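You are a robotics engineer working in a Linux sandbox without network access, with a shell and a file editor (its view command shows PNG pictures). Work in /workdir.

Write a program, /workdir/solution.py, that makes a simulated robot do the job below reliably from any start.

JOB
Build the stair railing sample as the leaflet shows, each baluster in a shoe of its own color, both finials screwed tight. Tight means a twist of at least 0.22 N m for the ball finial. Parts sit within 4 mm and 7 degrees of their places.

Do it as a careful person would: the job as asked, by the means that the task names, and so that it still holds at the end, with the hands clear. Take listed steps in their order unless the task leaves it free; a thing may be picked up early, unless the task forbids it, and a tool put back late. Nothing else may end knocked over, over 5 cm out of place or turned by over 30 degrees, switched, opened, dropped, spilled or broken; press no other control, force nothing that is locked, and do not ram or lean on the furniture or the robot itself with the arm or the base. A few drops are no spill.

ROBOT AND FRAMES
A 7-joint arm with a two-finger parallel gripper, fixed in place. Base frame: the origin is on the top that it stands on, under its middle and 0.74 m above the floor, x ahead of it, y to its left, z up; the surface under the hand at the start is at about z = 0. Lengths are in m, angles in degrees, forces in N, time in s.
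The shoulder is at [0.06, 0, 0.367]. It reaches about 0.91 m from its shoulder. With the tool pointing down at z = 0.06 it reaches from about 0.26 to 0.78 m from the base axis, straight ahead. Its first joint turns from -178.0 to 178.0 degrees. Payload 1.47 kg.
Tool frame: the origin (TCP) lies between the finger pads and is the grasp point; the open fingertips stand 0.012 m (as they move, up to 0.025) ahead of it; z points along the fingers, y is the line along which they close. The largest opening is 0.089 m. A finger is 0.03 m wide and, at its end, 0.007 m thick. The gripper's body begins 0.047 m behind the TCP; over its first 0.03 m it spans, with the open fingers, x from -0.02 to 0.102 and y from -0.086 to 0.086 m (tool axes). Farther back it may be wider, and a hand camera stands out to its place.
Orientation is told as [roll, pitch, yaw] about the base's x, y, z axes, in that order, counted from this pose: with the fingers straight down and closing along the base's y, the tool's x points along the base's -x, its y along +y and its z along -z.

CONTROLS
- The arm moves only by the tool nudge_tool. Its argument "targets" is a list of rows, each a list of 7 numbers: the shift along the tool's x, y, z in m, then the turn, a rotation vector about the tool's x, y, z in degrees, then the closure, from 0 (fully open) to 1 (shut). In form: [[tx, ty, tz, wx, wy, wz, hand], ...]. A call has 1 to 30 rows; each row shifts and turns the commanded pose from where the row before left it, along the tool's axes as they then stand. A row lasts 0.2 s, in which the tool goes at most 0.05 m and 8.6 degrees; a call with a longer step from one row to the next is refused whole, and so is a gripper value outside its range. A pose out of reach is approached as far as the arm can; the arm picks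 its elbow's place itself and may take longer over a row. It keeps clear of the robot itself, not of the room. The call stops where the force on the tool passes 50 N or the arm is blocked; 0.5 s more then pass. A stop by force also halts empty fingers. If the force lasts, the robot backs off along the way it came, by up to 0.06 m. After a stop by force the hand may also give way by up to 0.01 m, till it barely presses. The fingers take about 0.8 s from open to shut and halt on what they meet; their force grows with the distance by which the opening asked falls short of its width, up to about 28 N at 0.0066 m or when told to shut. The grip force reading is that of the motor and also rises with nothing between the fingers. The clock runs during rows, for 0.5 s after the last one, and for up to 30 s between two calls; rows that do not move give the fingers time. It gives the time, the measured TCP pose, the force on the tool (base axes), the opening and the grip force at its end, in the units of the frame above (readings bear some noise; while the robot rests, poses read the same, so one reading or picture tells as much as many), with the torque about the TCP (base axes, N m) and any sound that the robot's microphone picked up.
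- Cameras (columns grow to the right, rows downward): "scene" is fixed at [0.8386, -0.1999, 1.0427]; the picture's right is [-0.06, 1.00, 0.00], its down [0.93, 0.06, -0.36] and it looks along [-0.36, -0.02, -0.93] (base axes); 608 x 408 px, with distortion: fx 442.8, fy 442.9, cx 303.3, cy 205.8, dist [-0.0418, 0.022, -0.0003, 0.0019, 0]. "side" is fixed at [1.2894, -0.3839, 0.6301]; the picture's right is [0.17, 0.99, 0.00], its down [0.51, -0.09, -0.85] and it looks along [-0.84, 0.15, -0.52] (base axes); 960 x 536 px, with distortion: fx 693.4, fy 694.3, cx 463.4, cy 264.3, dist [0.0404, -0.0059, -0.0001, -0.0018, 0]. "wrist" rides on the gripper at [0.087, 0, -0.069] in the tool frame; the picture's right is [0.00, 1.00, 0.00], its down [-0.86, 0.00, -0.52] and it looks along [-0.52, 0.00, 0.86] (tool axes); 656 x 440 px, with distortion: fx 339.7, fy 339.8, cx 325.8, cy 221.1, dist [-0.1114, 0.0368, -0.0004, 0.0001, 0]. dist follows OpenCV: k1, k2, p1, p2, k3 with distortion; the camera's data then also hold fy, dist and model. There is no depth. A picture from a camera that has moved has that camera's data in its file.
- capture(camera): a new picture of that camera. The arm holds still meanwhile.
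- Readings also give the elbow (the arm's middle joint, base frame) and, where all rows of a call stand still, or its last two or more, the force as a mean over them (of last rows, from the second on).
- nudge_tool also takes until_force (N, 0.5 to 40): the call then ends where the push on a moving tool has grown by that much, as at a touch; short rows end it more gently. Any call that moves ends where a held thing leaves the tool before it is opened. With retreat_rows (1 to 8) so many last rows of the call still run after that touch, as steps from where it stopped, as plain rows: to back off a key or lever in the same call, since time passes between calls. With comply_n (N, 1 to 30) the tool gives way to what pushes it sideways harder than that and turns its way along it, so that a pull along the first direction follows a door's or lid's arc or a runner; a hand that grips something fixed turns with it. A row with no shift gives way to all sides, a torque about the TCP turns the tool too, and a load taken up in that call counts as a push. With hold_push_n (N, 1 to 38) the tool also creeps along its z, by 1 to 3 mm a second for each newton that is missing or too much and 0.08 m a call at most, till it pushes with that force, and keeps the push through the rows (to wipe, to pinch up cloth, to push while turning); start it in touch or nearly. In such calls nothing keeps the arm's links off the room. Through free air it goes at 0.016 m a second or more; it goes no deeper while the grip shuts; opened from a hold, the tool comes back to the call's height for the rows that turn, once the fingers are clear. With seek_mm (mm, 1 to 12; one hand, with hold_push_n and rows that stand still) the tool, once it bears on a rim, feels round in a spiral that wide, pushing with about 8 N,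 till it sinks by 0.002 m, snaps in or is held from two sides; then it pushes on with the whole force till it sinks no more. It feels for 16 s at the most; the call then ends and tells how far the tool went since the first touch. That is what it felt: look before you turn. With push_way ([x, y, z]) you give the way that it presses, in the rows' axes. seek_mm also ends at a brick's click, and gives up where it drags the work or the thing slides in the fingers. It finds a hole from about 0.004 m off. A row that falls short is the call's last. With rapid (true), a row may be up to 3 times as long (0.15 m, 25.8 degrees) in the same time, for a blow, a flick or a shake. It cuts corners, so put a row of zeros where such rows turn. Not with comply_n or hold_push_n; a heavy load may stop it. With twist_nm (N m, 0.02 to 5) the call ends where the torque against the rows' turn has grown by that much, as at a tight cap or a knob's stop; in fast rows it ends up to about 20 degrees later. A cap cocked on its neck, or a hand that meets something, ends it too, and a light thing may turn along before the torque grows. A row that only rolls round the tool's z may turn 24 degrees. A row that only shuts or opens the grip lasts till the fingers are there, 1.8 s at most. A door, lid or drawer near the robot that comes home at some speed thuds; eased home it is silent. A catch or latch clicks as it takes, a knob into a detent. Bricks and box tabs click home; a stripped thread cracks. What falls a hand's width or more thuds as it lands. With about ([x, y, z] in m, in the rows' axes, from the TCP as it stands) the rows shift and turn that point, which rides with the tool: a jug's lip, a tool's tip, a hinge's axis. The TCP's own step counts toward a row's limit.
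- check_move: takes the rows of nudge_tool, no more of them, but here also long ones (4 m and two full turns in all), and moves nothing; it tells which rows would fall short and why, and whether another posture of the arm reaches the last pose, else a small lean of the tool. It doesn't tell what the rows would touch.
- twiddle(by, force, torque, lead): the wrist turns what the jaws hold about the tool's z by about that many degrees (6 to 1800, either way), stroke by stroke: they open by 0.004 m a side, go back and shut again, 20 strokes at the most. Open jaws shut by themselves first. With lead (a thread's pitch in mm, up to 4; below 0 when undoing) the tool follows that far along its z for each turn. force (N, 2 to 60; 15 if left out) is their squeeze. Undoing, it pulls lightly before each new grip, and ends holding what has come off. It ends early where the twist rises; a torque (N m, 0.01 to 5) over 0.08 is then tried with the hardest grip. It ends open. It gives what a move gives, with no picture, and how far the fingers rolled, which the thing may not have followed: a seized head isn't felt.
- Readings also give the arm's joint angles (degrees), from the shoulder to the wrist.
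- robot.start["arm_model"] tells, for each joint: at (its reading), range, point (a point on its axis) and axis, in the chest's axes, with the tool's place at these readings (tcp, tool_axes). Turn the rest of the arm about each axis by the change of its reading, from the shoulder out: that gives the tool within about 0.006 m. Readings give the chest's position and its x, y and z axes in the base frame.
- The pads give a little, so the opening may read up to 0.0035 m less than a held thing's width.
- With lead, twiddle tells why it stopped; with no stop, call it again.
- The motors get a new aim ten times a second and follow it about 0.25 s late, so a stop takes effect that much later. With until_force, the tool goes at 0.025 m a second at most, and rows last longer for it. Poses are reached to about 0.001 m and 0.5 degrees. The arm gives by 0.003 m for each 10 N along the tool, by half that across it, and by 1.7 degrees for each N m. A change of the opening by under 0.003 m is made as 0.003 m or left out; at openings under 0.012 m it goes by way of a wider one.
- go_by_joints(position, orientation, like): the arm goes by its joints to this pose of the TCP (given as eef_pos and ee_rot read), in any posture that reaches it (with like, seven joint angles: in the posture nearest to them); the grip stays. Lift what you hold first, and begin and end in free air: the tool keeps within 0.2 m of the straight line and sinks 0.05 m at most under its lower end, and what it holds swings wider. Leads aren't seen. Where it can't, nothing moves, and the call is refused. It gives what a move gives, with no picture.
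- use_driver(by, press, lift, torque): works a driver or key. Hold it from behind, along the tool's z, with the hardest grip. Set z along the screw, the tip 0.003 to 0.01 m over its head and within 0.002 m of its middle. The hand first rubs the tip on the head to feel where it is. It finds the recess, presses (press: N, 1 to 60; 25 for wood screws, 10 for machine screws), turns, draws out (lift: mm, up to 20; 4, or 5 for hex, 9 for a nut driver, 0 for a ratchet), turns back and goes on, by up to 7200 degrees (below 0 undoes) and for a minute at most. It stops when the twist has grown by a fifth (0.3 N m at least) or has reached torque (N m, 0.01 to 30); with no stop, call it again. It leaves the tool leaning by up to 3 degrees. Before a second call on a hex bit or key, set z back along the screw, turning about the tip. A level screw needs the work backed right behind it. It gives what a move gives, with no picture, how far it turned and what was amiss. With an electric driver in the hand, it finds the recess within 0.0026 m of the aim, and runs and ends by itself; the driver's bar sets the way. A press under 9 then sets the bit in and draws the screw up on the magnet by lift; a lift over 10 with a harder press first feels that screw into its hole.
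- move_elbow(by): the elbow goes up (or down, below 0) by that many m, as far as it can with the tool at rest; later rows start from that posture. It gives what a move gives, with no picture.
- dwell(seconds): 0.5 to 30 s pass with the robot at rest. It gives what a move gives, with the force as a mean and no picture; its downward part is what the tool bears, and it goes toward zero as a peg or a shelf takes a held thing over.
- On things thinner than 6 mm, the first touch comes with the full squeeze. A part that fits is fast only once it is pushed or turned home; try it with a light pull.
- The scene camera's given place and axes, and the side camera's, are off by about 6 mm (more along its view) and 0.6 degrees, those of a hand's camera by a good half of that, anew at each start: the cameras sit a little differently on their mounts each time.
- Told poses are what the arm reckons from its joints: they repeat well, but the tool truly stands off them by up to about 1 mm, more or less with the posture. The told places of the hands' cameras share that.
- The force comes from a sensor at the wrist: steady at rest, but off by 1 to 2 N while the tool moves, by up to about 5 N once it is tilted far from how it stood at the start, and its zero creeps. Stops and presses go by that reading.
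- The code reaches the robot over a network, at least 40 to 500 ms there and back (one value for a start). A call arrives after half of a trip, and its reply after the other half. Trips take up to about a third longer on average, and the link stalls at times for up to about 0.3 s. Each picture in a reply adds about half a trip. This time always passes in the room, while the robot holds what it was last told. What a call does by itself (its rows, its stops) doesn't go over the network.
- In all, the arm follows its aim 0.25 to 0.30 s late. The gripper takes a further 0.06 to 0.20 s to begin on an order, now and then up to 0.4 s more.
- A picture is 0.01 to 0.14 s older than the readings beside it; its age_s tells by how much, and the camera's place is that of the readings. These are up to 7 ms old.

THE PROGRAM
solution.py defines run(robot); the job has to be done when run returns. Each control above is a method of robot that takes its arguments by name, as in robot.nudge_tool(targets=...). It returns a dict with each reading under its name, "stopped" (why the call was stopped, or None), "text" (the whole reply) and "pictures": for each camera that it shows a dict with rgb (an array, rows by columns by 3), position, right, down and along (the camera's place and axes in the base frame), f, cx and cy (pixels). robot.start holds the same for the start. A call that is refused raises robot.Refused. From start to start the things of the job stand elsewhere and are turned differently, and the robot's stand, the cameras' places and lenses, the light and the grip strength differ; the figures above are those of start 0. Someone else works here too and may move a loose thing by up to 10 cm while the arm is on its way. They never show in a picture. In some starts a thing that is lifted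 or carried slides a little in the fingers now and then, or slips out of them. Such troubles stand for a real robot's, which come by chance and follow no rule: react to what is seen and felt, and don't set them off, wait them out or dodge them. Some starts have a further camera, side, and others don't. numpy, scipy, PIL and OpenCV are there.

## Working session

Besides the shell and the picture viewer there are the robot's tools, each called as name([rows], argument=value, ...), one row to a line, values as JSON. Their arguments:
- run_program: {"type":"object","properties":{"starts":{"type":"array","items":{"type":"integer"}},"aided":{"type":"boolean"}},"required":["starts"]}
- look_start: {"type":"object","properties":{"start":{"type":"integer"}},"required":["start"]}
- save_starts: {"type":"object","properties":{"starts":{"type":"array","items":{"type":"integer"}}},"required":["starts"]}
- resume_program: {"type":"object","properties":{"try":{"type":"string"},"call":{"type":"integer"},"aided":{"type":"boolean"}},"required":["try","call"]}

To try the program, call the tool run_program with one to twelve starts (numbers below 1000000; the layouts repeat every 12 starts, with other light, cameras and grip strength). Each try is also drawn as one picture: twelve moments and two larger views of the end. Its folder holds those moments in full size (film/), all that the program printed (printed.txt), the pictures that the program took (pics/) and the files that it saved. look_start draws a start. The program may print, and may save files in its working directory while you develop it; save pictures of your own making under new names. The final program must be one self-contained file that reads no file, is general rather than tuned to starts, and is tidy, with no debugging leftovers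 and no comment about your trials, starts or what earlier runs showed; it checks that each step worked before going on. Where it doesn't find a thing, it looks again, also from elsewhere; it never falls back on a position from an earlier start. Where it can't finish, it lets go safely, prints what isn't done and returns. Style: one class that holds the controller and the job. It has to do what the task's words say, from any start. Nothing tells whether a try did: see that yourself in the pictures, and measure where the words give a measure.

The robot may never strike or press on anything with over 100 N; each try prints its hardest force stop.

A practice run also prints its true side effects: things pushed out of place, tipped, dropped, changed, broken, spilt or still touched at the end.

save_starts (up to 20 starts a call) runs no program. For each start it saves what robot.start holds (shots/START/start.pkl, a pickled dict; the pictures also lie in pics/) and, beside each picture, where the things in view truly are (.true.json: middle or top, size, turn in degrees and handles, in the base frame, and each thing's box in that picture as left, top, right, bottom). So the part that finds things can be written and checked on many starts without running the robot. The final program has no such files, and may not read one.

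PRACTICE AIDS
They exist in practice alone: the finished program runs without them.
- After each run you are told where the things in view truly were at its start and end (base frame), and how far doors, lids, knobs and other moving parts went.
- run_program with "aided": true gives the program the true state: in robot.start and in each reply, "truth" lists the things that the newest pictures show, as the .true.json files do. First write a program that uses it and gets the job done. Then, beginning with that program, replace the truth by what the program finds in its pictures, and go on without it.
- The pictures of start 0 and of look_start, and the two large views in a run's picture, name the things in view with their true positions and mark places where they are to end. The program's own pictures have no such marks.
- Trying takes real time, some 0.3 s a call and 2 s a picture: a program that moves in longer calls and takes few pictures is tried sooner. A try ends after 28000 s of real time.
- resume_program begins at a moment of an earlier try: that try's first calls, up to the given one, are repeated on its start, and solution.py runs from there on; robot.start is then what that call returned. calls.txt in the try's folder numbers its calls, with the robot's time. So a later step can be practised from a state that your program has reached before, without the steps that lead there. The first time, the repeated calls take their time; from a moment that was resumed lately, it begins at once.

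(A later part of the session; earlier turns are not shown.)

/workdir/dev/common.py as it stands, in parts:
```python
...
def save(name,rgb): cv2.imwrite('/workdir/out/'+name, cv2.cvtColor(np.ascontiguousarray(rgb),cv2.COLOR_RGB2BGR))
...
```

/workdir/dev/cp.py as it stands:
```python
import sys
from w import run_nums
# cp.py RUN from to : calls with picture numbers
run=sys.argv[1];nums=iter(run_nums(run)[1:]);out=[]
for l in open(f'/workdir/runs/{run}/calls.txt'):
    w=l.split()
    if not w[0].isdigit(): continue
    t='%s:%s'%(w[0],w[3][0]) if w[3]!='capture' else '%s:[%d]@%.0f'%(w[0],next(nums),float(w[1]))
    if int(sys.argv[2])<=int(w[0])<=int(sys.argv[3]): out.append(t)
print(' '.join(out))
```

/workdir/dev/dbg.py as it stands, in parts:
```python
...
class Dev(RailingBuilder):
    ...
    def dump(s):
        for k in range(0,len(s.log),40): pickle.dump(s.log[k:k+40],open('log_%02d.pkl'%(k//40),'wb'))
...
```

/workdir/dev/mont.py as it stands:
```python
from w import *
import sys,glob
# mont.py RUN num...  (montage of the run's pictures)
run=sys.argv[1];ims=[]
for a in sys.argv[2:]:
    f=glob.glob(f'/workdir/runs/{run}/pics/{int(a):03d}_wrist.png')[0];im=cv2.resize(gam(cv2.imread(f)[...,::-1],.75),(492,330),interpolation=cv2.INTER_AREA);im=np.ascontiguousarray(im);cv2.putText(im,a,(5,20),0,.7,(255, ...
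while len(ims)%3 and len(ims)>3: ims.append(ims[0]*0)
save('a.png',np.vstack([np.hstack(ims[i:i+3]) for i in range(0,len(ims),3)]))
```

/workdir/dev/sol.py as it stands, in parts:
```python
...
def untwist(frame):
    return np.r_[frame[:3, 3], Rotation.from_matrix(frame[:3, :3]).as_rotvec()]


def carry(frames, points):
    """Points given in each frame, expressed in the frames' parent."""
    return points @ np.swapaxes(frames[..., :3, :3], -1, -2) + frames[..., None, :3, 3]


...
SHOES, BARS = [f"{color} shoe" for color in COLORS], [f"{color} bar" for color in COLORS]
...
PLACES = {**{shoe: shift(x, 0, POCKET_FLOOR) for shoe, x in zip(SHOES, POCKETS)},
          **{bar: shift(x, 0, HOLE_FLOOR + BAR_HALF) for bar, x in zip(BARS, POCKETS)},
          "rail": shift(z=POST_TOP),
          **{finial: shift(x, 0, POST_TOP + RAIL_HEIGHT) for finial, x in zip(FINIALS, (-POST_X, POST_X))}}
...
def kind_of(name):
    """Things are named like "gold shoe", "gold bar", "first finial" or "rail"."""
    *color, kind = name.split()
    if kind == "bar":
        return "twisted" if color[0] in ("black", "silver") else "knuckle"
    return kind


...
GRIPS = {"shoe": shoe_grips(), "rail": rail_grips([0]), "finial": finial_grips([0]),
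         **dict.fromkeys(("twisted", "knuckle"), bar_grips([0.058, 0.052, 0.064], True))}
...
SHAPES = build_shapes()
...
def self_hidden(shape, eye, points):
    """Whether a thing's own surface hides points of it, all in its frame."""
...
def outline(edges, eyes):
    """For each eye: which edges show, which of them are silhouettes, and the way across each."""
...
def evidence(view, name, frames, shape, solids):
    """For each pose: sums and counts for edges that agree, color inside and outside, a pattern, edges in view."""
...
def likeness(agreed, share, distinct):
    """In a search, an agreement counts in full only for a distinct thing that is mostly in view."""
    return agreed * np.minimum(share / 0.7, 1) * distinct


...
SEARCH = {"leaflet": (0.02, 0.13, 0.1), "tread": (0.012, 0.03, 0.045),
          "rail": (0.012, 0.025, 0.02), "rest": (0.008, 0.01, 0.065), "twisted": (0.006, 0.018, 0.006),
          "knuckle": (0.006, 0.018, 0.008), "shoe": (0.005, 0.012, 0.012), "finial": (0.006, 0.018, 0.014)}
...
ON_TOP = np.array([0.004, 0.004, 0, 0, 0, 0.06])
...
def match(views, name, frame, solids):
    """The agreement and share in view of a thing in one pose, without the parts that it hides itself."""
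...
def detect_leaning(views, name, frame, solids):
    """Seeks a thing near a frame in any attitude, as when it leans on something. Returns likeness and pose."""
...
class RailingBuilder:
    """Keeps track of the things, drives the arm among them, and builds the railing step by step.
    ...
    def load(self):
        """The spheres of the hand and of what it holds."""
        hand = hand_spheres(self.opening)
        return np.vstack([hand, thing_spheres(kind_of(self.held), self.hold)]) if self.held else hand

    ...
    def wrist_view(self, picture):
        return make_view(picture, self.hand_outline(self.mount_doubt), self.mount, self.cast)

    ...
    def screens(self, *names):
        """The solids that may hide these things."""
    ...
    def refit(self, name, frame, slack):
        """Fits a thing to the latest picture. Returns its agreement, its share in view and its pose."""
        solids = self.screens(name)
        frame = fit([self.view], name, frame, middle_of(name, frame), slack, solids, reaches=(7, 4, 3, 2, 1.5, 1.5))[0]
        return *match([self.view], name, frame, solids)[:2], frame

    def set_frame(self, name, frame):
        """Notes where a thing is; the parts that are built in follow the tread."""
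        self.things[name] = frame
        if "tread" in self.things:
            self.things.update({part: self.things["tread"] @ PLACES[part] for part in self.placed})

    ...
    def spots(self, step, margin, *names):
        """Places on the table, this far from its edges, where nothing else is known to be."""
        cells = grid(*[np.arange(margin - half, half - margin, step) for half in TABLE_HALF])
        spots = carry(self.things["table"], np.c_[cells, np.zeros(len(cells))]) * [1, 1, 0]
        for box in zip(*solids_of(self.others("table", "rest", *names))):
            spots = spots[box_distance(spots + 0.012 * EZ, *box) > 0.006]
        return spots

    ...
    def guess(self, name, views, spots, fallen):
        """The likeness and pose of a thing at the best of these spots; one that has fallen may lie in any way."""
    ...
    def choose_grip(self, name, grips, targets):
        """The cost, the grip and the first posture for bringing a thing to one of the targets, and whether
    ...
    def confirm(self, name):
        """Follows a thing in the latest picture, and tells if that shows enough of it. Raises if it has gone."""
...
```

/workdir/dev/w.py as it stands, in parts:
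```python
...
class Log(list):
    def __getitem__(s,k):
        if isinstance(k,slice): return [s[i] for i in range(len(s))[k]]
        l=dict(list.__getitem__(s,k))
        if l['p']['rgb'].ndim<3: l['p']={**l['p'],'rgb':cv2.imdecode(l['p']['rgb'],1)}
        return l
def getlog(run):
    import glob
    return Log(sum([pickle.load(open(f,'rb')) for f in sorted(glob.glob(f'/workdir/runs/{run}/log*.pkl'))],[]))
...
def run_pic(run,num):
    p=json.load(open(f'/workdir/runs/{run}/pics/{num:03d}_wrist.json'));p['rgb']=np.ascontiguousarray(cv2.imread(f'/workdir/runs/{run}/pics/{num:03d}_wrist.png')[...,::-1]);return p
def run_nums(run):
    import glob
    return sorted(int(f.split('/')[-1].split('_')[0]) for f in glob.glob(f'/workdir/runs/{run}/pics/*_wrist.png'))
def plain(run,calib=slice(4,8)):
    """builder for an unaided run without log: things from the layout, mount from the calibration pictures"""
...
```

```bash
cd /workdir/dev; sed -n 18,62p parts/30_shapes.py; sed -n 17,27p parts/40_plan.py; sed -n 49,143p parts/40_plan.py
```

```text
# The parts in the leaflet's order, with their places in the frame of the tread.
PLACES = {**{shoe: shift(x, 0, POCKET_FLOOR) for shoe, x in zip(SHOES, POCKETS)},
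          **{bar: shift(x, 0, HOLE_FLOOR + BAR_HALF) for bar, x in zip(BARS, POCKETS)},
          "rail": shift(z=POST_TOP),
          **{finial: shift(x, 0, POST_TOP + RAIL_HEIGHT) for finial, x in zip(FINIALS, (-POST_X, POST_X))}}

# Rounded boxes in each thing's frame: middle, half sizes, radius of the edges[, degrees of slope].
SOLIDS = {
    "tread": [[0, 0, 0.015, 0.175, 0.055, 0.015, 0.004]] + [
        [x, 0, *rest] for x in (-POST_X, POST_X) for rest in (
            (0.045, 0.024, 0.024, 0.015, 0), (0.093, 0.020, 0.020, 0.063, 0),
            (0.170, 0.004, 0.004, 0.025, 0.004))],
    "shoe": [[0, 0, 0.00625, 0.015, 0.015, 0.00625, 0], [0, 0, 0.01, 0.0105, 0.0105, 0.01, 0]],
    "twisted": [[0, 0, 0, 0.006, 0.006, BAR_HALF, 0], [0, 0, 0, 0.0085, 0.0085, 0.042, 0.008]],
    "knuckle": [[0, 0, 0, 0.006, 0.006, BAR_HALF, 0], [0, 0, 0, 0.0115, 0.0115, 0.021, 0.006]],
    "rail": [[0, 0, 0.014, 0.170, 0.024, 0.014, 0.005]],
    "finial": [[0, 0, BALL_CENTRE] + [BALL_RADIUS] * 4, [0, 0, 0.006, 0.017, 0.017, 0.006, 0.006]],
    "rest": [[0, y, 0.006, 0.1, 0.007, 0.006, 0] for y in (-0.055, 0.055)] + [
        [x, 0, 0.002, 0.006, 0.055, 0.002, 0] for x in (-0.05, 0.05)],
    "leaflet": [[0, -0.011, 0.1235, 0.215, 0.155, 0.028, 0, LEAFLET_SLOPE], [0, 0.05, 0.09, 0.215, 0.05, 0.09, 0]],
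    "finger": [[0, 0.0035, -0.02, 0.0155, 0.0035, 0.02, 0]],
    "table": [[0, 0, -0.5, 3, 3, 0.5, 0], [0, 0.85, 0.5, 3, 0.5, 2, 0],
              [1.12, 0, 0, 0.5, 1, 0.11, 0], [1.15, 0.25, 0, 0.5, 0.15, 0.3, 0]],
    "stand": [[0, 0.04, 0.087, 0.14, 0.18, 0.014, 0], [0, 0.04, 0.03, 0.11, 0.11, 0.16, 0.11],
              [0.06, 0, 0.2, 0.066, 0.066, 0.16, 0.06], [-0.1, 0.18, 0.5, 0.04, 0.04, 0.45, 0.04]],
}
SOLIDS = {kind: np.array([(*box, 0)[:8] for box in boxes], float) for kind, boxes in SOLIDS.items()}

# The turns under which a thing looks the same.
QUARTERS = turn(2, [0, 90, 180, 270])
SYMMETRIES = {"shoe": QUARTERS, "rail": turn(2, [0, 180]), "finial": turn(2, np.arange(0, 360, 15)),
              "twisted": np.concatenate([QUARTERS, turn(0, 180) @ QUARTERS])}
SYMMETRIES["knuckle"], SYMMETRIES["rest"] = SYMMETRIES["twisted"], SYMMETRIES["rail"]

# Spheres that cover the arm: link, middle, radius.
ARM = np.array([
    (1, 0, 0.06, 0, 0.062), (1, 0, 0.1, 0, 0.055), (1, 0, 0.095, 0.07, 0.05), (1, 0, 0.06, 0.125, 0.055),
    (1, 0, 0, 0.19, 0.055), (2, 0.02, 0, 0.25, 0.056), (2, 0.0525, 0.03, 0.293, 0.056),
    (3, 0, -0.02, 0, 0.058), (3, 0, -0.08, 0, 0.052), (3, -0.04, -0.075, 0.05, 0.045),
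    (3, -0.075, -0.045, 0.075, 0.05), (3, -0.0775, 0, 0.085, 0.05), (3, -0.0775, 0, 0.145, 0.048),
    (4, 0, 0, -0.145, 0.047), (4, 0, -0.025, -0.1, 0.044), (4, 0, -0.047, -0.05, 0.038),
    (4, 0, -0.042, 0, 0.046), (5, 0, 0.025, 0, 0.048), (5, -0.04, 0.025, 0, 0.048),
    (5, -0.076, 0.02, -0.01, 0.048), (5, -0.076, 0, 0, 0.046), (5, -0.076, 0, 0.045, 0.046)])
FULL_OPENING = 0.0887



def bar_grips(alongs, upright):
    """Grips across a baluster; to stand it upright, the hand camera has to sight along it to its tip."""
    pitch, along, depth = grid(np.arange(-40, 36, 5), alongs, np.arange(-0.002, 0.0141, 0.002)).T
    grips = shift(z=along) @ turn(1, -90) @ turn(1, -pitch) @ shift(z=depth - fingertip(BAR_WIDTH))
    cover = covered(grips, BAR_WIDTH, grid(np.linspace(-0.0055, 0.0055, 12), [0], np.linspace(-BAR_HALF, BAR_HALF, 79)))
    cost = 8 * (1 - cover / cover.max()) + 60 * (0.014 - depth) + 60 * np.abs(along - alongs[0])
    return grips, cost + (np.abs(pitch - 20) / 8 + 4 * (pitch < 15) if upright else np.abs(pitch) / 20), pitch


def rough_grips(points):
    """Tool poses that close on the outline of these points, heading by heading, with their costs and the width."""
    tilt, across, depth = grid(np.arange(-80, 81, 10), [0, -0.007, 0.007], [-0.002, 0.003, 0.008]).T
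    headings = turn(2, np.arange(180))
    narrowest = headings[np.argmin(np.ptp(headings[:, :3, 1] @ points.T, axis=1))]
    for axes in narrowest @ turn(2, np.arange(0, 360, 15)):
        low, high = np.percentile(carry(inv(axes), points), [0, 100], axis=0)
        width = high[1] - low[1]
        if width < FULL_OPENING - PLAY:
            tools = axes @ shift(*(low + high) / 2) @ DOWN @ turn(1, tilt) @ shift(across, 0, depth - fingertip(width))
            yield tools, 150 * (width + np.abs(across) - 2 * depth), width


def rest_grips():
    """Grips on one of the rest's two battens."""
    pitch, along, side = grid(np.arange(-45, 46, 15), np.arange(-0.104, 0.105, 0.0104), [-0.055, 0.055]).T
    lowest = np.where(np.abs(np.abs(along) - 0.05) < 0.02, 0.006, 0.0025) + 0.0155 * np.abs(np.sin(np.radians(pitch)))
    grips = shift(along, side, lowest) @ DOWN @ turn(1, pitch) @ shift(z=-fingertip(0.014))
    cover = covered(grips, 0.014, grid(np.arange(-0.097, 0.0971, 0.001), [0], np.linspace(0, 0.0105, 12)))
    good = cover > 0.03
    return grips[good], (0.2 / np.maximum(cover, 0.03) + 20 * np.abs(along))[good], np.flatnonzero(good)


def post_grips():
    """Grips on one of the tread's posts; the lower, the better for dragging it."""
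    pitch, facing, height = grid(np.arange(-90, 91, 15), [0, 90, 180, 270], np.arange(0.08, 0.141, 0.02)).T
    grips = shift(POST_X, 0, height) @ turn(2, facing) @ DOWN @ turn(1, pitch) @ shift(z=0.008 - fingertip(POST_WIDTH))
    return grips, 40 * (height - 0.08), np.arange(len(grips))


def rail_presses():
    """Tool poses with the parted fingertips just above the rail's top, lined up with its length."""
    pitch, along = grid(np.arange(-45, 46, 15), [0, -0.03, 0.03]).T
    lowest = RAIL_HEIGHT + 0.003 + 0.0155 * np.abs(np.sin(np.radians(pitch)))
    grips = shift(along, 0, lowest) @ turn(2, 90) @ DOWN @ turn(1, pitch) @ shift(z=-fingertip(RAIL_WIDTH + PLAY))
    return grips, np.abs(pitch) / 20 + 40 * np.abs(along), np.arange(len(grips))


# For each kind: its width between the fingers, and how far above its place it is lined up.
WIDTH = {"shoe": SHOE_WIDTH, "twisted": BAR_WIDTH, "knuckle": BAR_WIDTH, "rail": RAIL_WIDTH, "finial": 0.036,
         "rest": 0.014, "tread": POST_WIDTH}
RISE = {"shoe": 0.015, "twisted": 0.05, "knuckle": 0.05, "rail": 0.05, "finial": 0.025}
LIFT = 0.015                       # how far a thing is lifted straight up when it is taken
PLAY, LETTING_GO = 0.016, 0.008    # how much wider than a thing the fingers part before and after a grip
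# The grips for putting a part in its place, for only moving it, and for sliding a thing on the table.
GRIPS = {"shoe": shoe_grips(), "rail": rail_grips([0]), "finial": finial_grips([0]),
         **dict.fromkeys(("twisted", "knuckle"), bar_grips([0.058, 0.052, 0.064], True))}
MOVING_GRIPS = {"shoe": [GRIPS["shoe"]], "rail": [GRIPS["rail"], rail_grips([90, -90]), rail_grips([180])],
                "finial": [finial_grips(np.arange(-120, 121, 5)), finial_end_grips()],
                **dict.fromkeys(("twisted", "knuckle"), [bar_grips([0.058, 0.07], False)])}
SLIDING_GRIPS = {"rest": rest_grips(), "tread": post_grips(), "rail": rail_presses()}
RAISING_GRIP = finial_grips([60])[0][1]    # a finial is laid down only where this grip can stand it up again


def width_of(name, grip):
    """A thing's width between the fingers, which may close along its height."""
    kind = kind_of(name)
    return {"finial": FINIAL_HEIGHT, "rail": RAIL_HEIGHT}[kind] if abs(grip[2, 1]) > 0.7 else WIDTH[kind]


def loaded_hand(name, grip):
    """The spheres of the hand and of a thing that it holds in this grip."""
    return np.vstack([hand_spheres(width_of(name, grip)), thing_spheres(kind_of(name), inv(grip))])


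def cheapest(choices):
    """The best of these choices, each of which begins with its cost."""
    return min(choices, key=lambda one: one[0])


def fitting(name, grips):
    """Whether the thing keeps clear of the gripper's body in each grip."""
    hand = hand_spheres(width_of(name, grips[0]))
    return clearance(grips, hand[hand[:, 3] > 0.01], solids_of({name: np.eye(4)})) > 0.002


def backed_off(tools, distances):
    """For each tool pose, the poses that lie these distances behind it."""
    return tools[..., None, :, :] @ shift(z=-np.asarray(distances))


def empty_path(tools):
    """The open hand's way out from a grip."""
    return backed_off(tools, [0, 0.025, 0.05, 0.075])


def loaded_path(name, tools, taking):
    """The hand's way out from a grip with the thing: up, then back. A finial is kept low, since it would roll far.

    A hand that has come in at a flat angle, as it does under an overhang, draws the thing out the same way.
    """
    flat = taking & (tools[..., 2, 2] > -0.6)
    raised = shift(z=np.where(flat, 0.003, LIFT if taking else RISE[kind_of(name)])) @ tools @ shift(z=-0.05 * flat)
    return np.concatenate([backed_off(tools, [0]), backed_off(raised, [0] if name in FINIALS else [0, 0.03, 0.06])], -3)
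```

```bash
cd /workdir/dev; cat > q1.py <<'E'
from w import *
run='046_start97';b=plain(run)
b.placed=list(SHOES);b.set_frame('tread',b.things['tread'])
def refind(names,nums,fallen=False):
    for n in names: b.things.pop(n,None)
    V=[b.vw(k,.04) for k in nums]
    for n in names:
        sc,F=b.guess(n,V,b.spots(SEARCH[kind_of(n)][0],.02,n),fallen);b.things[n]=F;print(n,sc,F[:3,3],F[:3,2],F[:3,0])
refind(['gold bar','copper bar','rest','black bar','silver bar'],[377])
for nums in ([445,450],[441,445,450,571],[490,495],[519,523]):
    refind(['black bar'],nums,True)
    V=[b.vw(k,.04) for k in nums];sc,F=detect_leaning(V,'black bar',b.things['black bar'],b.screens('black bar'));print('  lean',sc,F[:3,3],F[:3,2],F[:3,0])
    for G in (b.things['black bar'],F):
      for k in (458,505):
        b.things['black bar']=G;b.vw(k,.035)
        s=b.refit('black bar',G,ON_TOP);print('   plain',s[:2],untwist(inv(G)@s[2]))
        try: b.confirm('black bar')
        except RuntimeError as e: print(e)
pickle.dump((b.things,F),open('q1.pkl','wb'))
E
OMP_NUM_THREADS=1 python3 q1.py
```

```text
calibrated [-0.006 -0.012  0.038 -0.002 -0.002  0.341] 0.474Traceback (most recent call last):
  File "/workdir/dev/q1.py", line 2, in <module>
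    run='046_start97';b=plain(run)
                        ~~~~~^^^^^
  File "/workdir/dev/w.py", line 88, in plain
    it=iter(run_nums(run)[calib]);b.look=lambda *a,**k:view(next(it));b.calibrate();del b.look
                                                                      ~~~~~~~~~~~^^
  File "/workdir/dev/sol.py", line 1499, in calibrate
    raise RuntimeError("the views of the tread do not agree")
RuntimeError: the views of the tread do not agree
```

```bash
cd /workdir/dev; python3 cp.py 046_start97 0 70;  python3 cp.py 046_start103 0 70; python3 - <<'E'
from w import *
for run in ('046_start97','046_start103'):
  for n in run_nums(run)[:13]:
    p=run_pic(run,n);print(n,np.round(p['position'],2),np.round(np.array(p['position'])-np.array(p['along'])*p['position'][2]/p['along'][2],2))
E
```

```text
1:g 2:g 3:g 4:g 5:n 6:[7]@10 7:g 8:g 9:n 10:[12]@16 11:g 12:n 13:[16]@19 14:g 15:n 16:[20]@26 17:g 18:n 19:[23]@29 20:g 21:n 22:[27]@36 23:g 24:n 25:[30]@40 26:g 27:n 28:[34]@43 29:g 30:g 31:g 32:n 33:[40]@49 34:g 35:g 36:g 37:g 38:n 39:[48]@58 40:g 41:n 42:[51]@63 43:g 44:n 45:[55]@66 46:g 47:g 48:n 49:[60]@102 50:n 51:g 52:g 53:g 54:g 55:g 56:n 57:n 58:[71]@146 59:n 60:n 61:n 62:n 63:n 64:n 65:[79]@154 66:n 67:[82]@157 68:n 69:n 70:n
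1:g 2:n 3:[3]@4 4:g 5:n 6:[7]@9 7:g 8:n 9:[11]@13 10:g 11:n 12:[15]@19 13:g 14:n 15:[19]@23 16:g 17:n 18:[22]@27 19:g 20:g 21:g 22:g 23:n 24:[30]@38 25:g 26:g 27:n 28:[35]@43 29:g 30:n 31:[39]@49 32:g 33:g 34:g 35:n 36:[45]@56 37:g 38:g 39:n 40:[50]@94 41:n 42:g 43:g 44:g 45:n 46:n 47:[59]@135 48:n 49:n 50:n 51:n 52:n 53:n 54:n 55:n 56:g 57:n 58:[72]@154 59:g 60:g 61:n 62:[77]@160 63:g 64:n 65:[80]@166 66:g 67:n 68:[84]@172 69:g 70:n
0 [ 0.2  -0.27  0.44] [ 0.47 -0.27  0.  ]
7 [ 0.42 -0.03  0.45] [ 0.4  -0.14  0.  ]
12 [ 0.61 -0.31  0.46] [ 0.65 -0.32  0.  ]
16 [ 0.2  -0.17  0.38] [ 0.21 -0.15  0.  ]
20 [ 0.37 -0.31  0.47] [ 0.51 -0.15  0.  ]
23 [0.43 0.05 0.38] [0.38 0.3  0.  ]
27 [ 0.54 -0.13  0.53] [ 0.44 -0.21  0.  ]
30 [ 0.56 -0.1   0.28] [ 0.44 -0.23  0.  ]
34 [ 0.39 -0.23  0.33] [ 0.46 -0.22  0.  ]
40 [ 0.29 -0.23  0.26] [ 0.47 -0.22  0.  ]
48 [ 0.42 -0.36  0.25] [ 0.45 -0.2   0.  ]
51 [ 0.66 -0.36  0.37] [ 0.62 -0.34  0.  ]
55 [ 0.37 -0.3   0.33] [-0.03 -0.22  0.  ]
0 [ 0.18 -0.26  0.43] [ 0.44 -0.26  0.  ]
3 [ 0.23 -0.3   0.42] [ 0.32 -0.21  0.  ]
7 [ 0.58 -0.29  0.46] [ 0.61 -0.3   0.  ]
11 [ 0.44 -0.1   0.38] [0.25 0.11 0.  ]
15 [ 0.26 -0.27  0.48] [ 0.39 -0.26  0.  ]
19 [ 0.43 -0.28  0.33] [ 0.39 -0.27  0.  ]
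22 [ 0.28 -0.29  0.25] [ 0.41 -0.26  0.  ]
30 [ 0.45 -0.37  0.25] [ 0.39 -0.25  0.  ]
35 [ 0.47 -0.12  0.23] [ 0.38 -0.29 -0.  ]
39 [ 0.13 -0.26  0.43] [ 0.07 -0.32  0.  ]
45 [ 0.44 -0.64  0.3 ] [ 0.74 -0.57  0.  ]
50 [ 0.46 -0.05  0.22] [0.4  0.02 0.  ]
59 [0.35 0.16 0.13] [0.21 0.14 0.  ]
```

```bash
cd /workdir/dev; sed -i 's/b=plain(run)/b=plain(run,slice(7,11))/' q1.py; OMP_NUM_THREADS=1 python3 q1.py
```

```text
calibrated [-0.003 -0.002  0.002  0.004 -0.003 -0.   ] 1.49
gold bar 1.7902284727138356 [ 0.663 -0.437  0.018] [ 0.87  -0.493  0.   ] [0.493 0.87  0.   ]
copper bar 1.3568079628146776 [ 0.612 -0.527  0.018] [ 0.871 -0.492  0.   ] [0.492 0.871 0.   ]
rest 1.20669470456809 [ 0.651 -0.458  0.   ] [0. 0. 1.] [0.49  0.872 0.   ]
black bar 1.4699582098503428 [ 0.637 -0.483  0.018] [ 0.87  -0.492  0.   ] [0.492 0.87  0.   ]
silver bar 0.007723296113057852 [ 0.699 -0.397  0.018] [ 0.872 -0.49   0.   ] [0.49  0.872 0.   ]
black bar 0.9532668202856964 [ 0.69  -0.393  0.018] [ 0.871 -0.491  0.   ] [0.491 0.871 0.   ]
  lean 1.0883021147646532 [ 0.689 -0.393  0.019] [ 0.868 -0.496  0.001] [ 0.496  0.868 -0.028]
   plain (np.float64(0.6631797631972165), np.float64(0.812206572769953)) [ 0.     0.    -0.001 -0.    -0.012 -0.   ]
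seen black bar 0.661 0.812 [ 0.     0.    -0.001 -0.    -0.012 -0.   ]
the black bar is not where it was
   plain (np.float64(0.6844957553254944), np.float64(0.8160377358490566)) [-0.001  0.    -0.003  0.    -0.012 -0.   ]
seen black bar 0.698 0.816 [-0.001  0.    -0.004  0.    -0.013 -0.   ]
the black bar is not where it was
   plain (np.float64(0.7936984588859264), np.float64(0.863849765258216)) [-0.002 -0.    -0.006  0.    -0.    -0.   ]
seen black bar 0.745 0.859 [-0.002 -0.    -0.006  0.    -0.001 -0.   ]
   plain (np.float64(0.7462356570895745), np.float64(0.8598130841121495)) [-0.002 -0.    -0.005 -0.     0.003  0.   ]
seen black bar 0.711 0.84 [-0.002 -0.    -0.008  0.    -0.    -0.   ]
the black bar is not where it was
black bar 1.0729638878234622 [ 0.584 -0.458  0.018] [ 0.851 -0.525  0.   ] [0.525 0.851 0.   ]
  lean 1.154743382165401 [ 0.584 -0.456  0.021] [ 0.849 -0.528 -0.007] [-0.13  -0.221  0.966]
   plain (np.float64(0.5975037969899119), np.float64(0.9952380952380953)) [ 0.     0.     0.004 -0.    -0.011 -0.   ]
seen black bar 0.595 0.995 [ 0.001  0.    -0.031 -0.    -0.015 -0.   ]
the black bar is not where it was
   plain (np.float64(0.5562215919695392), np.float64(0.9952380952380953)) [ 0.     0.     0.004 -0.    -0.02  -0.   ]
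seen black bar 0.594 0.995 [ 0.001  0.    -0.033 -0.    -0.015 -0.   ]
the black bar is not where it was
   plain (np.float64(1.1538915025743401), np.float64(0.9950248756218906)) [ 0.     0.001 -0.001 -0.002  0.001  0.   ]
seen black bar 1.155 0.995 [ 0.     0.001 -0.001 -0.002  0.001  0.   ]
   plain (np.float64(1.080962168882035), np.float64(0.995)) [ 0.     0.001 -0.002 -0.001  0.     0.   ]
seen black bar 1.078 0.995 [ 0.     0.001 -0.002 -0.001  0.     0.   ]
black bar 0.06175928921132248 [ 0.744 -0.759  0.009] [-0.584  0.812  0.   ] [-0.812 -0.584  0.   ]
  lean 0.1592356678016174 [ 0.763 -0.776  0.013] [-0.57   0.822  0.01 ] [0.439 0.295 0.849]
   plain (np.float64(-0.09466717399463791), np.float64(0.9945945945945946)) [0.004 0.    0.003 0.    0.049 0.   ]
seen black bar -0.037 0.994 [ 0.003  0.    -0.043  0.     0.083  0.   ]
the black bar is not where it was
   plain (np.float64(-0.05886452599230464), np.float64(0.994475138121547)) [0.002 0.    0.003 0.    0.042 0.   ]
seen black bar 0.044 0.994 [ 0.001  0.    -0.045  0.     0.058  0.   ]
the black bar is not where it was
   plain (np.float64(0.2973498224432518), np.float64(0.9943502824858758)) [-0.001 -0.001  0.     0.007 -0.005  0.   ]
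seen black bar 0.315 0.994 [-0.001 -0.001 -0.012  0.012 -0.008  0.   ]
the black bar is not where it was
   plain (np.float64(0.2940494324572754), np.float64(0.9943502824858758)) [-0.    -0.001 -0.     0.009 -0.006  0.   ]
seen black bar 0.305 0.994 [-0.    -0.001 -0.007  0.012 -0.008  0.   ]
the black bar is not where it was
black bar 1.6754266560026612 [ 0.584 -0.458  0.018] [ 0.857 -0.516  0.   ] [0.516 0.857 0.   ]
  lean 1.7425553665800515 [ 0.585 -0.458  0.02 ] [ 0.849 -0.529  0.004] [-0.16  -0.25   0.955]
   plain (np.float64(0.6050141220292244), np.float64(0.995260663507109)) [-0.     0.     0.004  0.    -0.023 -0.   ]
seen black bar 0.58 0.995 [ 0.001  0.    -0.031  0.    -0.026 -0.   ]
the black bar is not where it was
   plain (np.float64(0.5548837151350576), np.float64(0.9952380952380953)) [-0.     0.     0.004  0.    -0.03  -0.   ]
seen black bar 0.6 0.995 [ 0.001  0.    -0.032  0.    -0.026 -0.   ]
the black bar is not where it was
   plain (np.float64(1.0749420406718455), np.float64(0.9949748743718593)) [-0.    -0.     0.    -0.001  0.    -0.   ]
seen black bar 1.074 0.995 [-0.    -0.     0.    -0.001  0.    -0.   ]
   plain (np.float64(1.016790424118758), np.float64(0.9950980392156863)) [ 0.     0.    -0.001  0.    -0.     0.   ]
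seen black bar 1.015 0.995 [ 0.     0.    -0.001  0.    -0.     0.   ]
```

```bash
cd /workdir/dev; python3 mont.py 046_start97 583 591 605 627 646 653 661 755 804 870 904 1325
```

```text
(no output)
```

View /workdir/out/a.png

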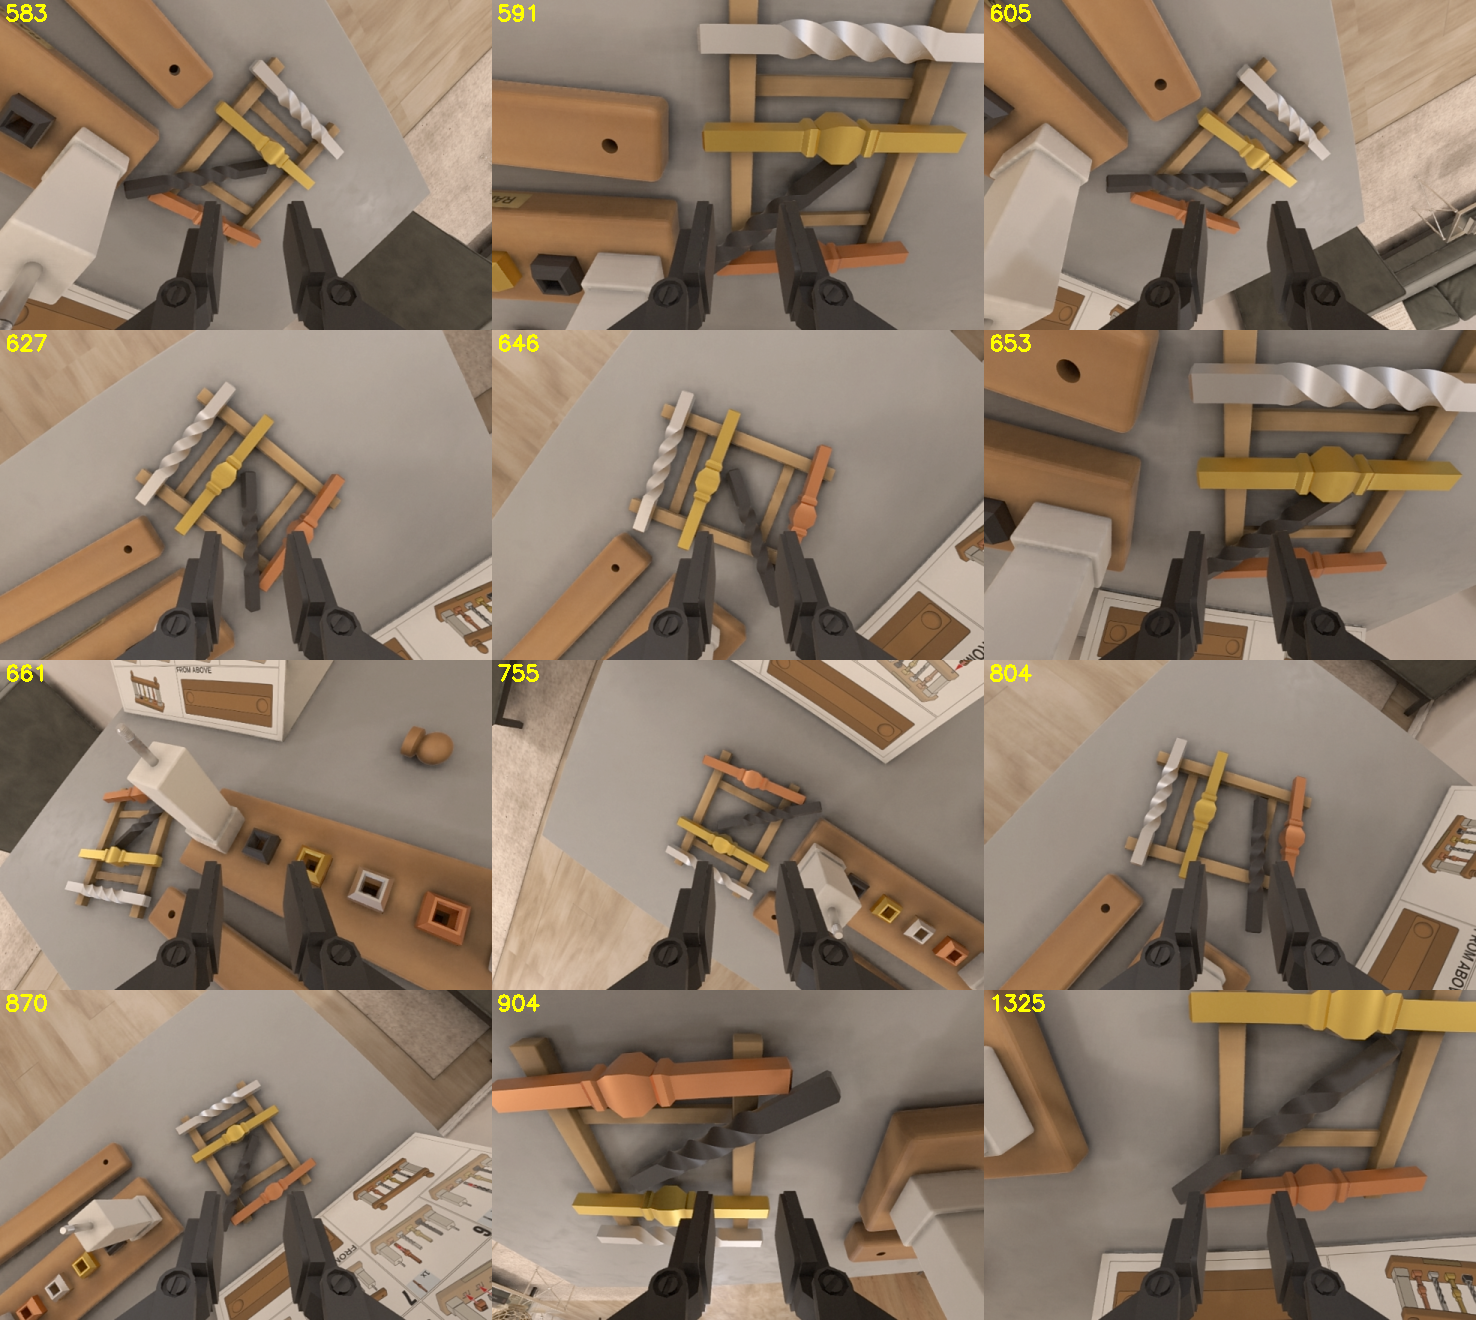

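```bash
cd /workdir/dev; cat > q2.py <<'E'
from w import *
import time
run='046_start97';b=plain(run,slice(7,11))
b.placed=list(SHOES);b.things,F=pickle.load(open('q1.pkl','rb'))
def refind(names,nums,fallen=False):
    for n in names: b.things.pop(n,None)
    V=[b.vw(k,.04) for k in nums]
    for n in names:
        sc,F=b.guess(n,V,b.spots(SEARCH[kind_of(n)][0],.02,n),fallen);b.things[n]=F;print(n,round(sc,2),F[:3,3],F[:3,2],F[:3,0])
def grip():
    n='black bar';t=time.time();r=b.choose_grip(n,GRIPS['twisted'],b.things['tread']@PLACES[n]);print('  GRIP',r[0],time.time()-t)
refind(['silver bar'],[441,445,450])
b.things['black bar']=F;grip()
refind(['black bar'],[519,523],True);grip()
for nums in ([549,552],[558,564]):
    refind(['black bar'],nums,True)
    t=time.time();V=[b.vw(k,.04) for k in nums];sc,F=detect_leaning(V,'black bar',b.things['black bar'],b.screens('black bar'));print('  lean',sc,F[:3,3],F[:3,2],F[:3,0],time.time()-t)
for nums in ([583,587],[605,611],[627,630],[646,649]):
    print(nums)
    refind(['gold bar','copper bar','rest','black bar','silver bar'],nums);grip()
E
OMP_NUM_THREADS=1 python3 q2.py
```

```text
calibrated [-0.003 -0.002  0.002  0.004 -0.003 -0.   ] 1.49
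silver bar 1.71 [ 0.69  -0.393  0.018] [ 0.871 -0.492  0.   ] [0.492 0.871 0.   ]
grip black bar 12.239 30.0
  GRIP 12.238923654135125 0.4281961917877197
black bar 1.68 [ 0.584 -0.458  0.018] [ 0.856 -0.516  0.   ] [0.516 0.856 0.   ]
grip black bar 10.777 35.0
  GRIP 10.776801899515494 0.46852707862854004
black bar 1.52 [ 0.584 -0.458  0.018] [ 0.857 -0.515  0.   ] [0.515 0.857 0.   ]
  lean 1.6980412111773227 [ 0.585 -0.456  0.019] [ 0.847 -0.531  0.019] [ 0.144  0.195 -0.97 ] 11.295453310012817
black bar 0.02 [ 0.123 -0.165  0.018] [ 0.976 -0.216  0.   ] [0.216 0.976 0.   ]
  lean -0.031112526534071122 [ 0.106 -0.156  0.013] [ 0.975 -0.221  0.006] [0.184 0.823 0.538] 5.934690475463867
[583, 587]
gold bar 1.67 [ 0.727 -0.339  0.018] [ 0.712 -0.702  0.   ] [0.702 0.712 0.   ]
copper bar 1.21 [ 0.653 -0.418  0.018] [ 0.758 -0.652  0.   ] [0.652 0.758 0.   ]
rest 1.29 [ 0.707 -0.359  0.   ] [0. 0. 1.] [0.699 0.715 0.   ]
black bar 1.34 [ 0.764 -0.303  0.018] [ 0.709 -0.706  0.   ] [0.706 0.709 0.   ]
silver bar 2.04 [ 0.764 -0.303  0.018] [ 0.709 -0.706  0.   ] [0.706 0.709 0.   ]
  GRIP inf 0.029161930084228516
[605, 611]
gold bar 1.64 [ 0.741 -0.315  0.018] [ 0.863 -0.505  0.   ] [0.505 0.863 0.   ]
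copper bar 1.29 [ 0.689 -0.409  0.018] [ 0.9   -0.436  0.   ] [0.436 0.9   0.   ]
rest 1.2 [ 0.728 -0.336  0.   ] [0. 0. 1.] [0.497 0.868 0.   ]
black bar 1.12 [ 0.767 -0.27   0.018] [ 0.864 -0.503  0.   ] [0.503 0.864 0.   ]
silver bar 1.74 [ 0.767 -0.27   0.018] [ 0.865 -0.502  0.   ] [0.502 0.865 0.   ]
  GRIP inf 0.02981114387512207
[627, 630]
gold bar 1.74 [ 0.727 -0.337  0.018] [ 0.874 -0.486  0.   ] [0.486 0.874 0.   ]
copper bar 1.31 [ 0.677 -0.433  0.018] [ 0.907 -0.421  0.   ] [0.421 0.907 0.   ]
rest 1.25 [ 0.714 -0.362  0.   ] [0. 0. 1.] [0.48  0.877 0.   ]
black bar 1.3 [ 0.753 -0.292  0.018] [ 0.873 -0.488  0.   ] [0.488 0.873 0.   ]
silver bar 1.99 [ 0.753 -0.292  0.018] [ 0.873 -0.488  0.   ] [0.488 0.873 0.   ]
  GRIP inf 0.03428006172180176
[646, 649]
gold bar 1.62 [ 0.714 -0.362  0.018] [ 0.879 -0.477  0.   ] [0.477 0.879 0.   ]
copper bar 1.11 [ 0.665 -0.458  0.018] [ 0.909 -0.417  0.   ] [0.417 0.909 0.   ]
rest 1.34 [ 0.702 -0.383  0.   ] [0. 0. 1.] [0.47  0.883 0.   ]
black bar 1.38 [ 0.74  -0.317  0.018] [ 0.878 -0.479  0.   ] [0.479 0.878 0.   ]
silver bar 2.25 [ 0.74  -0.317  0.018] [ 0.878 -0.479  0.   ] [0.479 0.878 0.   ]
  GRIP inf 0.035372257232666016
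```

```bash
cd /workdir/dev; sed -n 85,149p parts/50_vision.py; cat n9.py; ls /workdir/runs | grep -E "^0(3[5-9]|4)" | tr '\n' ' '; for d in /workdir/runs/0[34]*; do [ -f $d/log_00.pkl ] && echo -n "$(basename $d) "; done
```

```text
             (shift(0, 0.008, 0.015) @ turn(0, 90), 360, 0.15)],
    "twisted": [(shift(z=0.018) @ turn(0, 90), 180, 0), (shift(z=0.0085) @ turn(0, 90), 180, 0.1)],
    "knuckle": [(shift(z=0.018) @ turn(0, 90), 180, 0), (shift(z=0.0115) @ turn(0, 90), 180, 0.1)],
    "finial": [(shift(0, 0.024, 0.017) @ turn(0, 88), 360, 0), (shift(), 1, 0.05)],
}


# ---------------------------------------------------------------- pictures

def tints(rgb, cast=None):
    """Log red/green, log green/blue and log brightness, counted from the grey of the table."""
    light = np.log(cv2.GaussianBlur(rgb.astype(np.float32), (0, 0), 0.7) + 6)
    tint = np.dstack([light[..., 0] - light[..., 1], light[..., 1] - light[..., 2], light.mean(2)])
    pixels = cv2.blur(tint, (9, 9))[::4, ::4].reshape(-1, 3)
    pixels = pixels[pixels[:, 2] > np.median(pixels[:, 2]) - 0.45]
    warmth = pixels[:, 0] + pixels[:, 1]
    grey = np.median(pixels[warmth < np.percentile(warmth, 20)], 0)
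    if cast is not None:
        grey[:2] = cast
    return tint - grey, grey[:2]


def ramp(value, low, high):
    return np.clip((value - low) / (high - low), 0, 1)


def color_map(view, name):
    """How much each pixel looks like this thing, from 0 to 1."""
    color = name.split()[0] if name.split()[0] in COLORS + ("table", "leaflet") else "wood"
    if color not in view.colors:
        view.colors[color] = color_share(view.tint, color)
    return view.colors[color]


def color_share(tint, color):
    red, yellow, light = np.moveaxis(tint, 2, 0)
    strength, hue = np.hypot(red, yellow), np.degrees(np.arctan2(yellow, red))
    vivid = ramp(strength, 0.2, 0.32)
    if color == "black":
        return ramp(light, -0.5, -0.9) * ramp(strength, 0.3, 0.2)
    if color == "silver":
        ground = cv2.morphologyEx(cv2.blur(light, (5, 5)), cv2.MORPH_OPEN, np.ones((45, 45)))
        return ramp(strength, 0.22, 0.12) * ramp(light, -0.8, -0.5) * (0.45 + 0.55 * ramp(light - ground, 0.08, 0.25))
    if color == "gold":
        return vivid * ramp(hue, 60, 68)
    if color == "copper":
        return vivid * ramp(hue, 49, 43)
    if color == "table":
        return ramp(red + yellow, 0.15, 0.07) * ramp(np.abs(light), 0.6, 0.4)
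    if color == "leaflet":
        lettering = cv2.blur(ramp(np.abs(light - cv2.blur(light, (5, 5))), 0.025, 0.06), (11, 11))
        return np.maximum(ramp(lettering, 0.05, 0.3) * ramp(light, -0.3, 0), ramp(light, 0.2, 0.5))
    return ramp(strength, 0.16, 0.28) * ramp(hue, 42, 47) * ramp(hue, 68, 62)


def whole_picture(rgb):
    return np.pad(np.ones(np.subtract(rgb.shape[:2], 2), np.uint8), 1)


def make_view(picture, blockers, mount=np.eye(4), cast=None):
    """A picture with its camera, its edge maps, and a mask without the robot (spheres in the base frame)."""
    rgb = cv2.GaussianBlur(picture["rgb"].astype(np.float32), (0, 0), 0.6)
    dx, dy = (cv2.Sobel(rgb, cv2.CV_32F, *order, scale=1 / 8) for order in ((1, 0), (0, 1)))
    xx, xy, yy = (dx * dx).mean(2), (dx * dy).mean(2), (dy * dy).mean(2)
    view = SimpleNamespace(
# regression of the survey on logged pictures
from w import *
import glob,os,types,sys
from multiprocessing import Pool
def one(run):
    L=getlog(run);s=int(run.split('start')[1]);b=RailingBuilder(types.SimpleNamespace(start=load(s%12)))
    k=next(i for i in range(len(L)) if 'rail' in list.__getitem__(L,i)['things']);e=L[k]
    b.mount,b.cast,b.mount_doubt=e['mount'],e['cast'],.002;b.things={n:e['things'][n] for n in('stand','table','leaflet','tread')}
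    V=[]
    for l in L[:10]: b.tool,b.opening=l['tool'],l['opening'];V.append(b.wrist_view(l['p']))
    W=world_from_truth(layout(s),1);o=run[9:]+':'
    for n in ["rail", "gold bar", "copper bar", "rest", "black bar", "silver bar", *SHOES, *FINIALS]:
        sc,F=b.guess(n,V,b.spots(SEARCH[kind_of(n)][0],.02,n),False);b.things[n]=F
        er=min(err(n,F,W[m])[0] for m in (['left finial','right finial'] if 'finial' in n else [n]))
        o+=' %.1f'%sc+('(%s %d)'%(n,er) if er>3 or sc<.9 else '')
    return o
if __name__=='__main__':
    cv2.setNumThreads(1)
    for r in Pool(2).imap(one,['034_start63','034_start64','034_start61','043_start91','043_start92','043_start94','040_start78','040_start79','040_start81','040_start83']): print(r,flush=True)
035_start63 036_start72 036_start73 036_start74 036_start75 036_start76 036_start77 037_start73 038_start61 039_start61 040_start78 040_start79 040_start80 040_start81 040_start82 040_start83 041_start90 041_start91 041_start92 041_start93 041_start94 041_start95 042_start91 043_start91 043_start92 043_start94 044_start94 045_start94 046_start103 046_start106 046_start96 046_start97 030_start24 031_start35 031_start51 031_start53 031_start56 031_start57 031_start58 032_start35 033_start53 034_start58 034_start60 034_start61 034_start62 034_start63 034_start64 035_start63 038_start61 039_start61 040_start78 040_start79 040_start80 040_start81 040_start82 040_start83 043_start91 043_start92 043_start94 
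```

```bash
cd /workdir/dev; cat > q3.py <<'E'
from w import *
import types,collections
from multiprocessing import Pool
def one(run):
    L=getlog(run);s=int(run.split('start')[1]);b=RailingBuilder(types.SimpleNamespace(start=load(s%12)))
    k=next(i for i in range(len(L)) if 'second finial' in list.__getitem__(L,i)['things']);e=L[k]
    b.mount,b.cast,b.mount_doubt=e['mount'],e['cast'],.002;out=[]
    for i in list(range(k))+list(range(k,min(len(L),70),2)):
        l=L[i];b.things=dict(e['things'] if i<k else l['things']);b.tool,b.opening,b.held,b.hold=l['tool'],l['opening'],l['held'],l['hold'];v=b.wrist_view(l['p'])
        for n in (*BARS,*SHOES):
            if n not in b.things or norm(b.things[n][:3,3]-v.camera[:3,3])>.5: continue
            F=b.things[n];S=b.screens(n);m=match([v],n,F,S)
            if m[1]<.7 or m[0]<.7: continue
            shape=SHAPES[kind_of(n)];eye=carry(inv(F),v.camera[None,:3,3])[0];ed=shape.edges[outline(shape.edges,eye)[0]]
            sh=SimpleNamespace(edges=ed[~self_hidden(shape,eye,ed[:,0])],faces=shape.faces[~self_hidden(shape,eye,shape.faces[:,0])])
            r={}
            for o in PLACES:
                if kind_of(o)==kind_of(n):
                    ev=evidence(v,o,F[None],sh,S)[...,0];r[o]=(ev[1,0]/(ev[1,1]+1),likeness(*match([v],o,F,S)))
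            out.append((run,i,n,r))
    return out
if __name__=='__main__':
    cv2.setNumThreads(1)
    R=sum(Pool(2).map(one,'031_start51 031_start53 031_start56 031_start57 034_start60 034_start62 034_start63 034_start64 040_start78 040_start79 040_start80 040_start81 040_start82 040_start83 043_start91 043_start92 043_start94'.split()),[])
    pickle.dump(R,open('q3.pkl','wb'))
    for n in (*BARS,*SHOES):
        for o in PLACES:
            a=np.array([r[o] for _,_,m,r in R if m==n and o in r])
            if len(a): print('%-12s as %-12s'%(n,o),len(a),'inner',np.percentile(a[:,0],[0,2,10,50,90,98,100]).round(2),'like',np.percentile(a[:,1],[10,50,90,100]).round(2))
E
time OMP_NUM_THREADS=1 python3 q3.py
```

```text
black bar    as black bar    83 inner [0.21 0.37 0.78 0.91 0.96 0.98 0.99] like [0.81 1.57 2.02 2.2 ]
black bar    as silver bar   83 inner [0.   0.   0.   0.01 0.09 0.42 0.58] like [0.43 0.82 1.21 1.44]
gold bar     as gold bar     96 inner [0.69 0.78 0.91 0.97 0.99 0.99 0.99] like [1.35 1.51 1.75 1.95]
gold bar     as copper bar   96 inner [0. 0. 0. 0. 0. 0. 0.] like [0.47 0.67 0.88 1.03]
silver bar   as black bar    71 inner [0.   0.   0.   0.   0.09 0.69 0.98] like [0.45 1.22 1.61 2.14]
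silver bar   as silver bar   71 inner [0.   0.17 0.55 0.7  0.93 0.97 0.98] like [0.67 1.79 2.48 2.61]
copper bar   as gold bar     136 inner [0.   0.   0.   0.   0.   0.02 0.05] like [0.46 0.62 0.79 0.91]
copper bar   as copper bar   136 inner [0.35 0.54 0.65 0.78 0.89 0.94 0.97] like [1.15 1.34 1.56 1.73]
black shoe   as black shoe   140 inner [0.48 0.5  0.58 0.75 0.91 0.97 0.98] like [0.75 1.36 1.64 1.75]
black shoe   as gold shoe    140 inner [0.   0.   0.   0.   0.   0.02 0.03] like [0.36 0.76 0.88 0.98]
black shoe   as silver shoe  140 inner [0.   0.   0.   0.04 0.14 0.21 0.46] like [0.34 0.64 0.89 1.04]
black shoe   as copper shoe  140 inner [0.   0.   0.   0.03 0.12 0.23 0.25] like [0.37 0.79 0.91 1.03]
gold shoe    as black shoe   138 inner [0.   0.   0.   0.   0.01 0.04 0.13] like [0.7  0.87 0.99 1.15]
gold shoe    as gold shoe    138 inner [0.51 0.58 0.69 0.9  0.97 0.98 0.98] like [1.38 1.67 1.81 2.  ]
gold shoe    as silver shoe  138 inner [0.   0.   0.   0.   0.01 0.03 0.06] like [0.46 0.63 0.92 1.1 ]
gold shoe    as copper shoe  138 inner [0.   0.   0.   0.   0.   0.03 0.06] like [0.71 0.87 1.   1.15]
silver shoe  as black shoe   182 inner [0.   0.   0.01 0.12 0.27 0.39 0.52] like [0.68 0.87 1.06 1.34]
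silver shoe  as gold shoe    182 inner [0.   0.   0.   0.   0.   0.01 0.01] like [0.71 0.86 1.   1.15]
silver shoe  as silver shoe  182 inner [0.19 0.22 0.28 0.6  0.73 0.8  0.91] like [0.97 1.22 1.4  1.53]
silver shoe  as copper shoe  182 inner [0.   0.   0.   0.   0.11 0.17 0.25] like [0.71 0.86 1.02 1.31]
copper shoe  as black shoe   175 inner [0.   0.   0.   0.   0.02 0.05 0.08] like [0.71 0.85 0.98 1.13]
copper shoe  as gold shoe    175 inner [0. 0. 0. 0. 0. 0. 0.] like [0.76 0.88 0.99 1.12]
copper shoe  as silver shoe  175 inner [0.   0.   0.   0.   0.02 0.05 0.11] like [0.46 0.65 0.83 1.06]
copper shoe  as copper shoe  175 inner [0.45 0.48 0.63 0.81 0.9  0.94 0.95] like [1.31 1.6  1.76 1.9 ]
real	0m34.140s
user	0m59.434s
sys	0m0.973s
```

```bash
cd /workdir/dev; cat > q4.py <<'E'
from w import *
R=pickle.load(open('q3.pkl','rb'));sel=[]
for run,i,n,r in R:
    if n=='silver bar' and (r['black bar'][0]>.2 or r[n][0]<.3) or n=='black bar' and r[n][0]<.45: print(run,i,n,{k:np.round(v,2) for k,v in r.items()});sel.append((run,i))
import collections
print(collections.Counter((run) for run,i,n,r in R if n=='silver shoe' and r[n][0]<.3))
print([(run[9:],i) for run,i,n,r in R if n=='silver shoe' and r[n][0]<.3])
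ims=[cv2.resize(getlog(run)[i]['p']['rgb'],(492,330)) for run,i in sel[:6]]
while len(ims)%3: ims.append(ims[0]*0)
save('a.png',np.vstack([np.hstack(ims[i:i+3]) for i in range(0,len(ims),3)]))
E
python3 q4.py
```

```text
031_start51 56 black bar {'black bar': array([0.41, 0.59]), 'silver bar': array([0.48, 0.56])}
031_start56 39 black bar {'black bar': array([0.3, 0.5]), 'silver bar': array([0.39, 0.44])}
034_start64 1 silver bar {'black bar': array([0.93, 2.14]), 'silver bar': array([0.  , 1.43])}
034_start64 10 silver bar {'black bar': array([0.98, 0.  ]), 'silver bar': array([0., 0.])}
040_start78 3 silver bar {'black bar': array([0.33, 1.53]), 'silver bar': array([0.53, 2.03])}
040_start78 54 silver bar {'black bar': array([0.22, 1.31]), 'silver bar': array([0.6 , 1.94])}
040_start80 39 black bar {'black bar': array([0.21, 0.37]), 'silver bar': array([0.58, 0.47])}
043_start92 32 black bar {'black bar': array([0.43, 1.09]), 'silver bar': array([0.39, 0.87])}
Counter({'031_start57': 4, '040_start83': 4, '031_start53': 3, '031_start56': 3, '031_start51': 2, '040_start82': 2, '043_start94': 2, '040_start79': 1})
[('51', 46), ('51', 50), ('53', 32), ('53', 36), ('53', 44), ('56', 31), ('56', 35), ('56', 43), ('57', 34), ('57', 42), ('57', 44), ('57', 46), ('79', 48), ('82', 39), ('82', 65), ('83', 56), ('83', 58), ('83', 62), ('83', 64), ('94', 57), ('94', 61)]
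```

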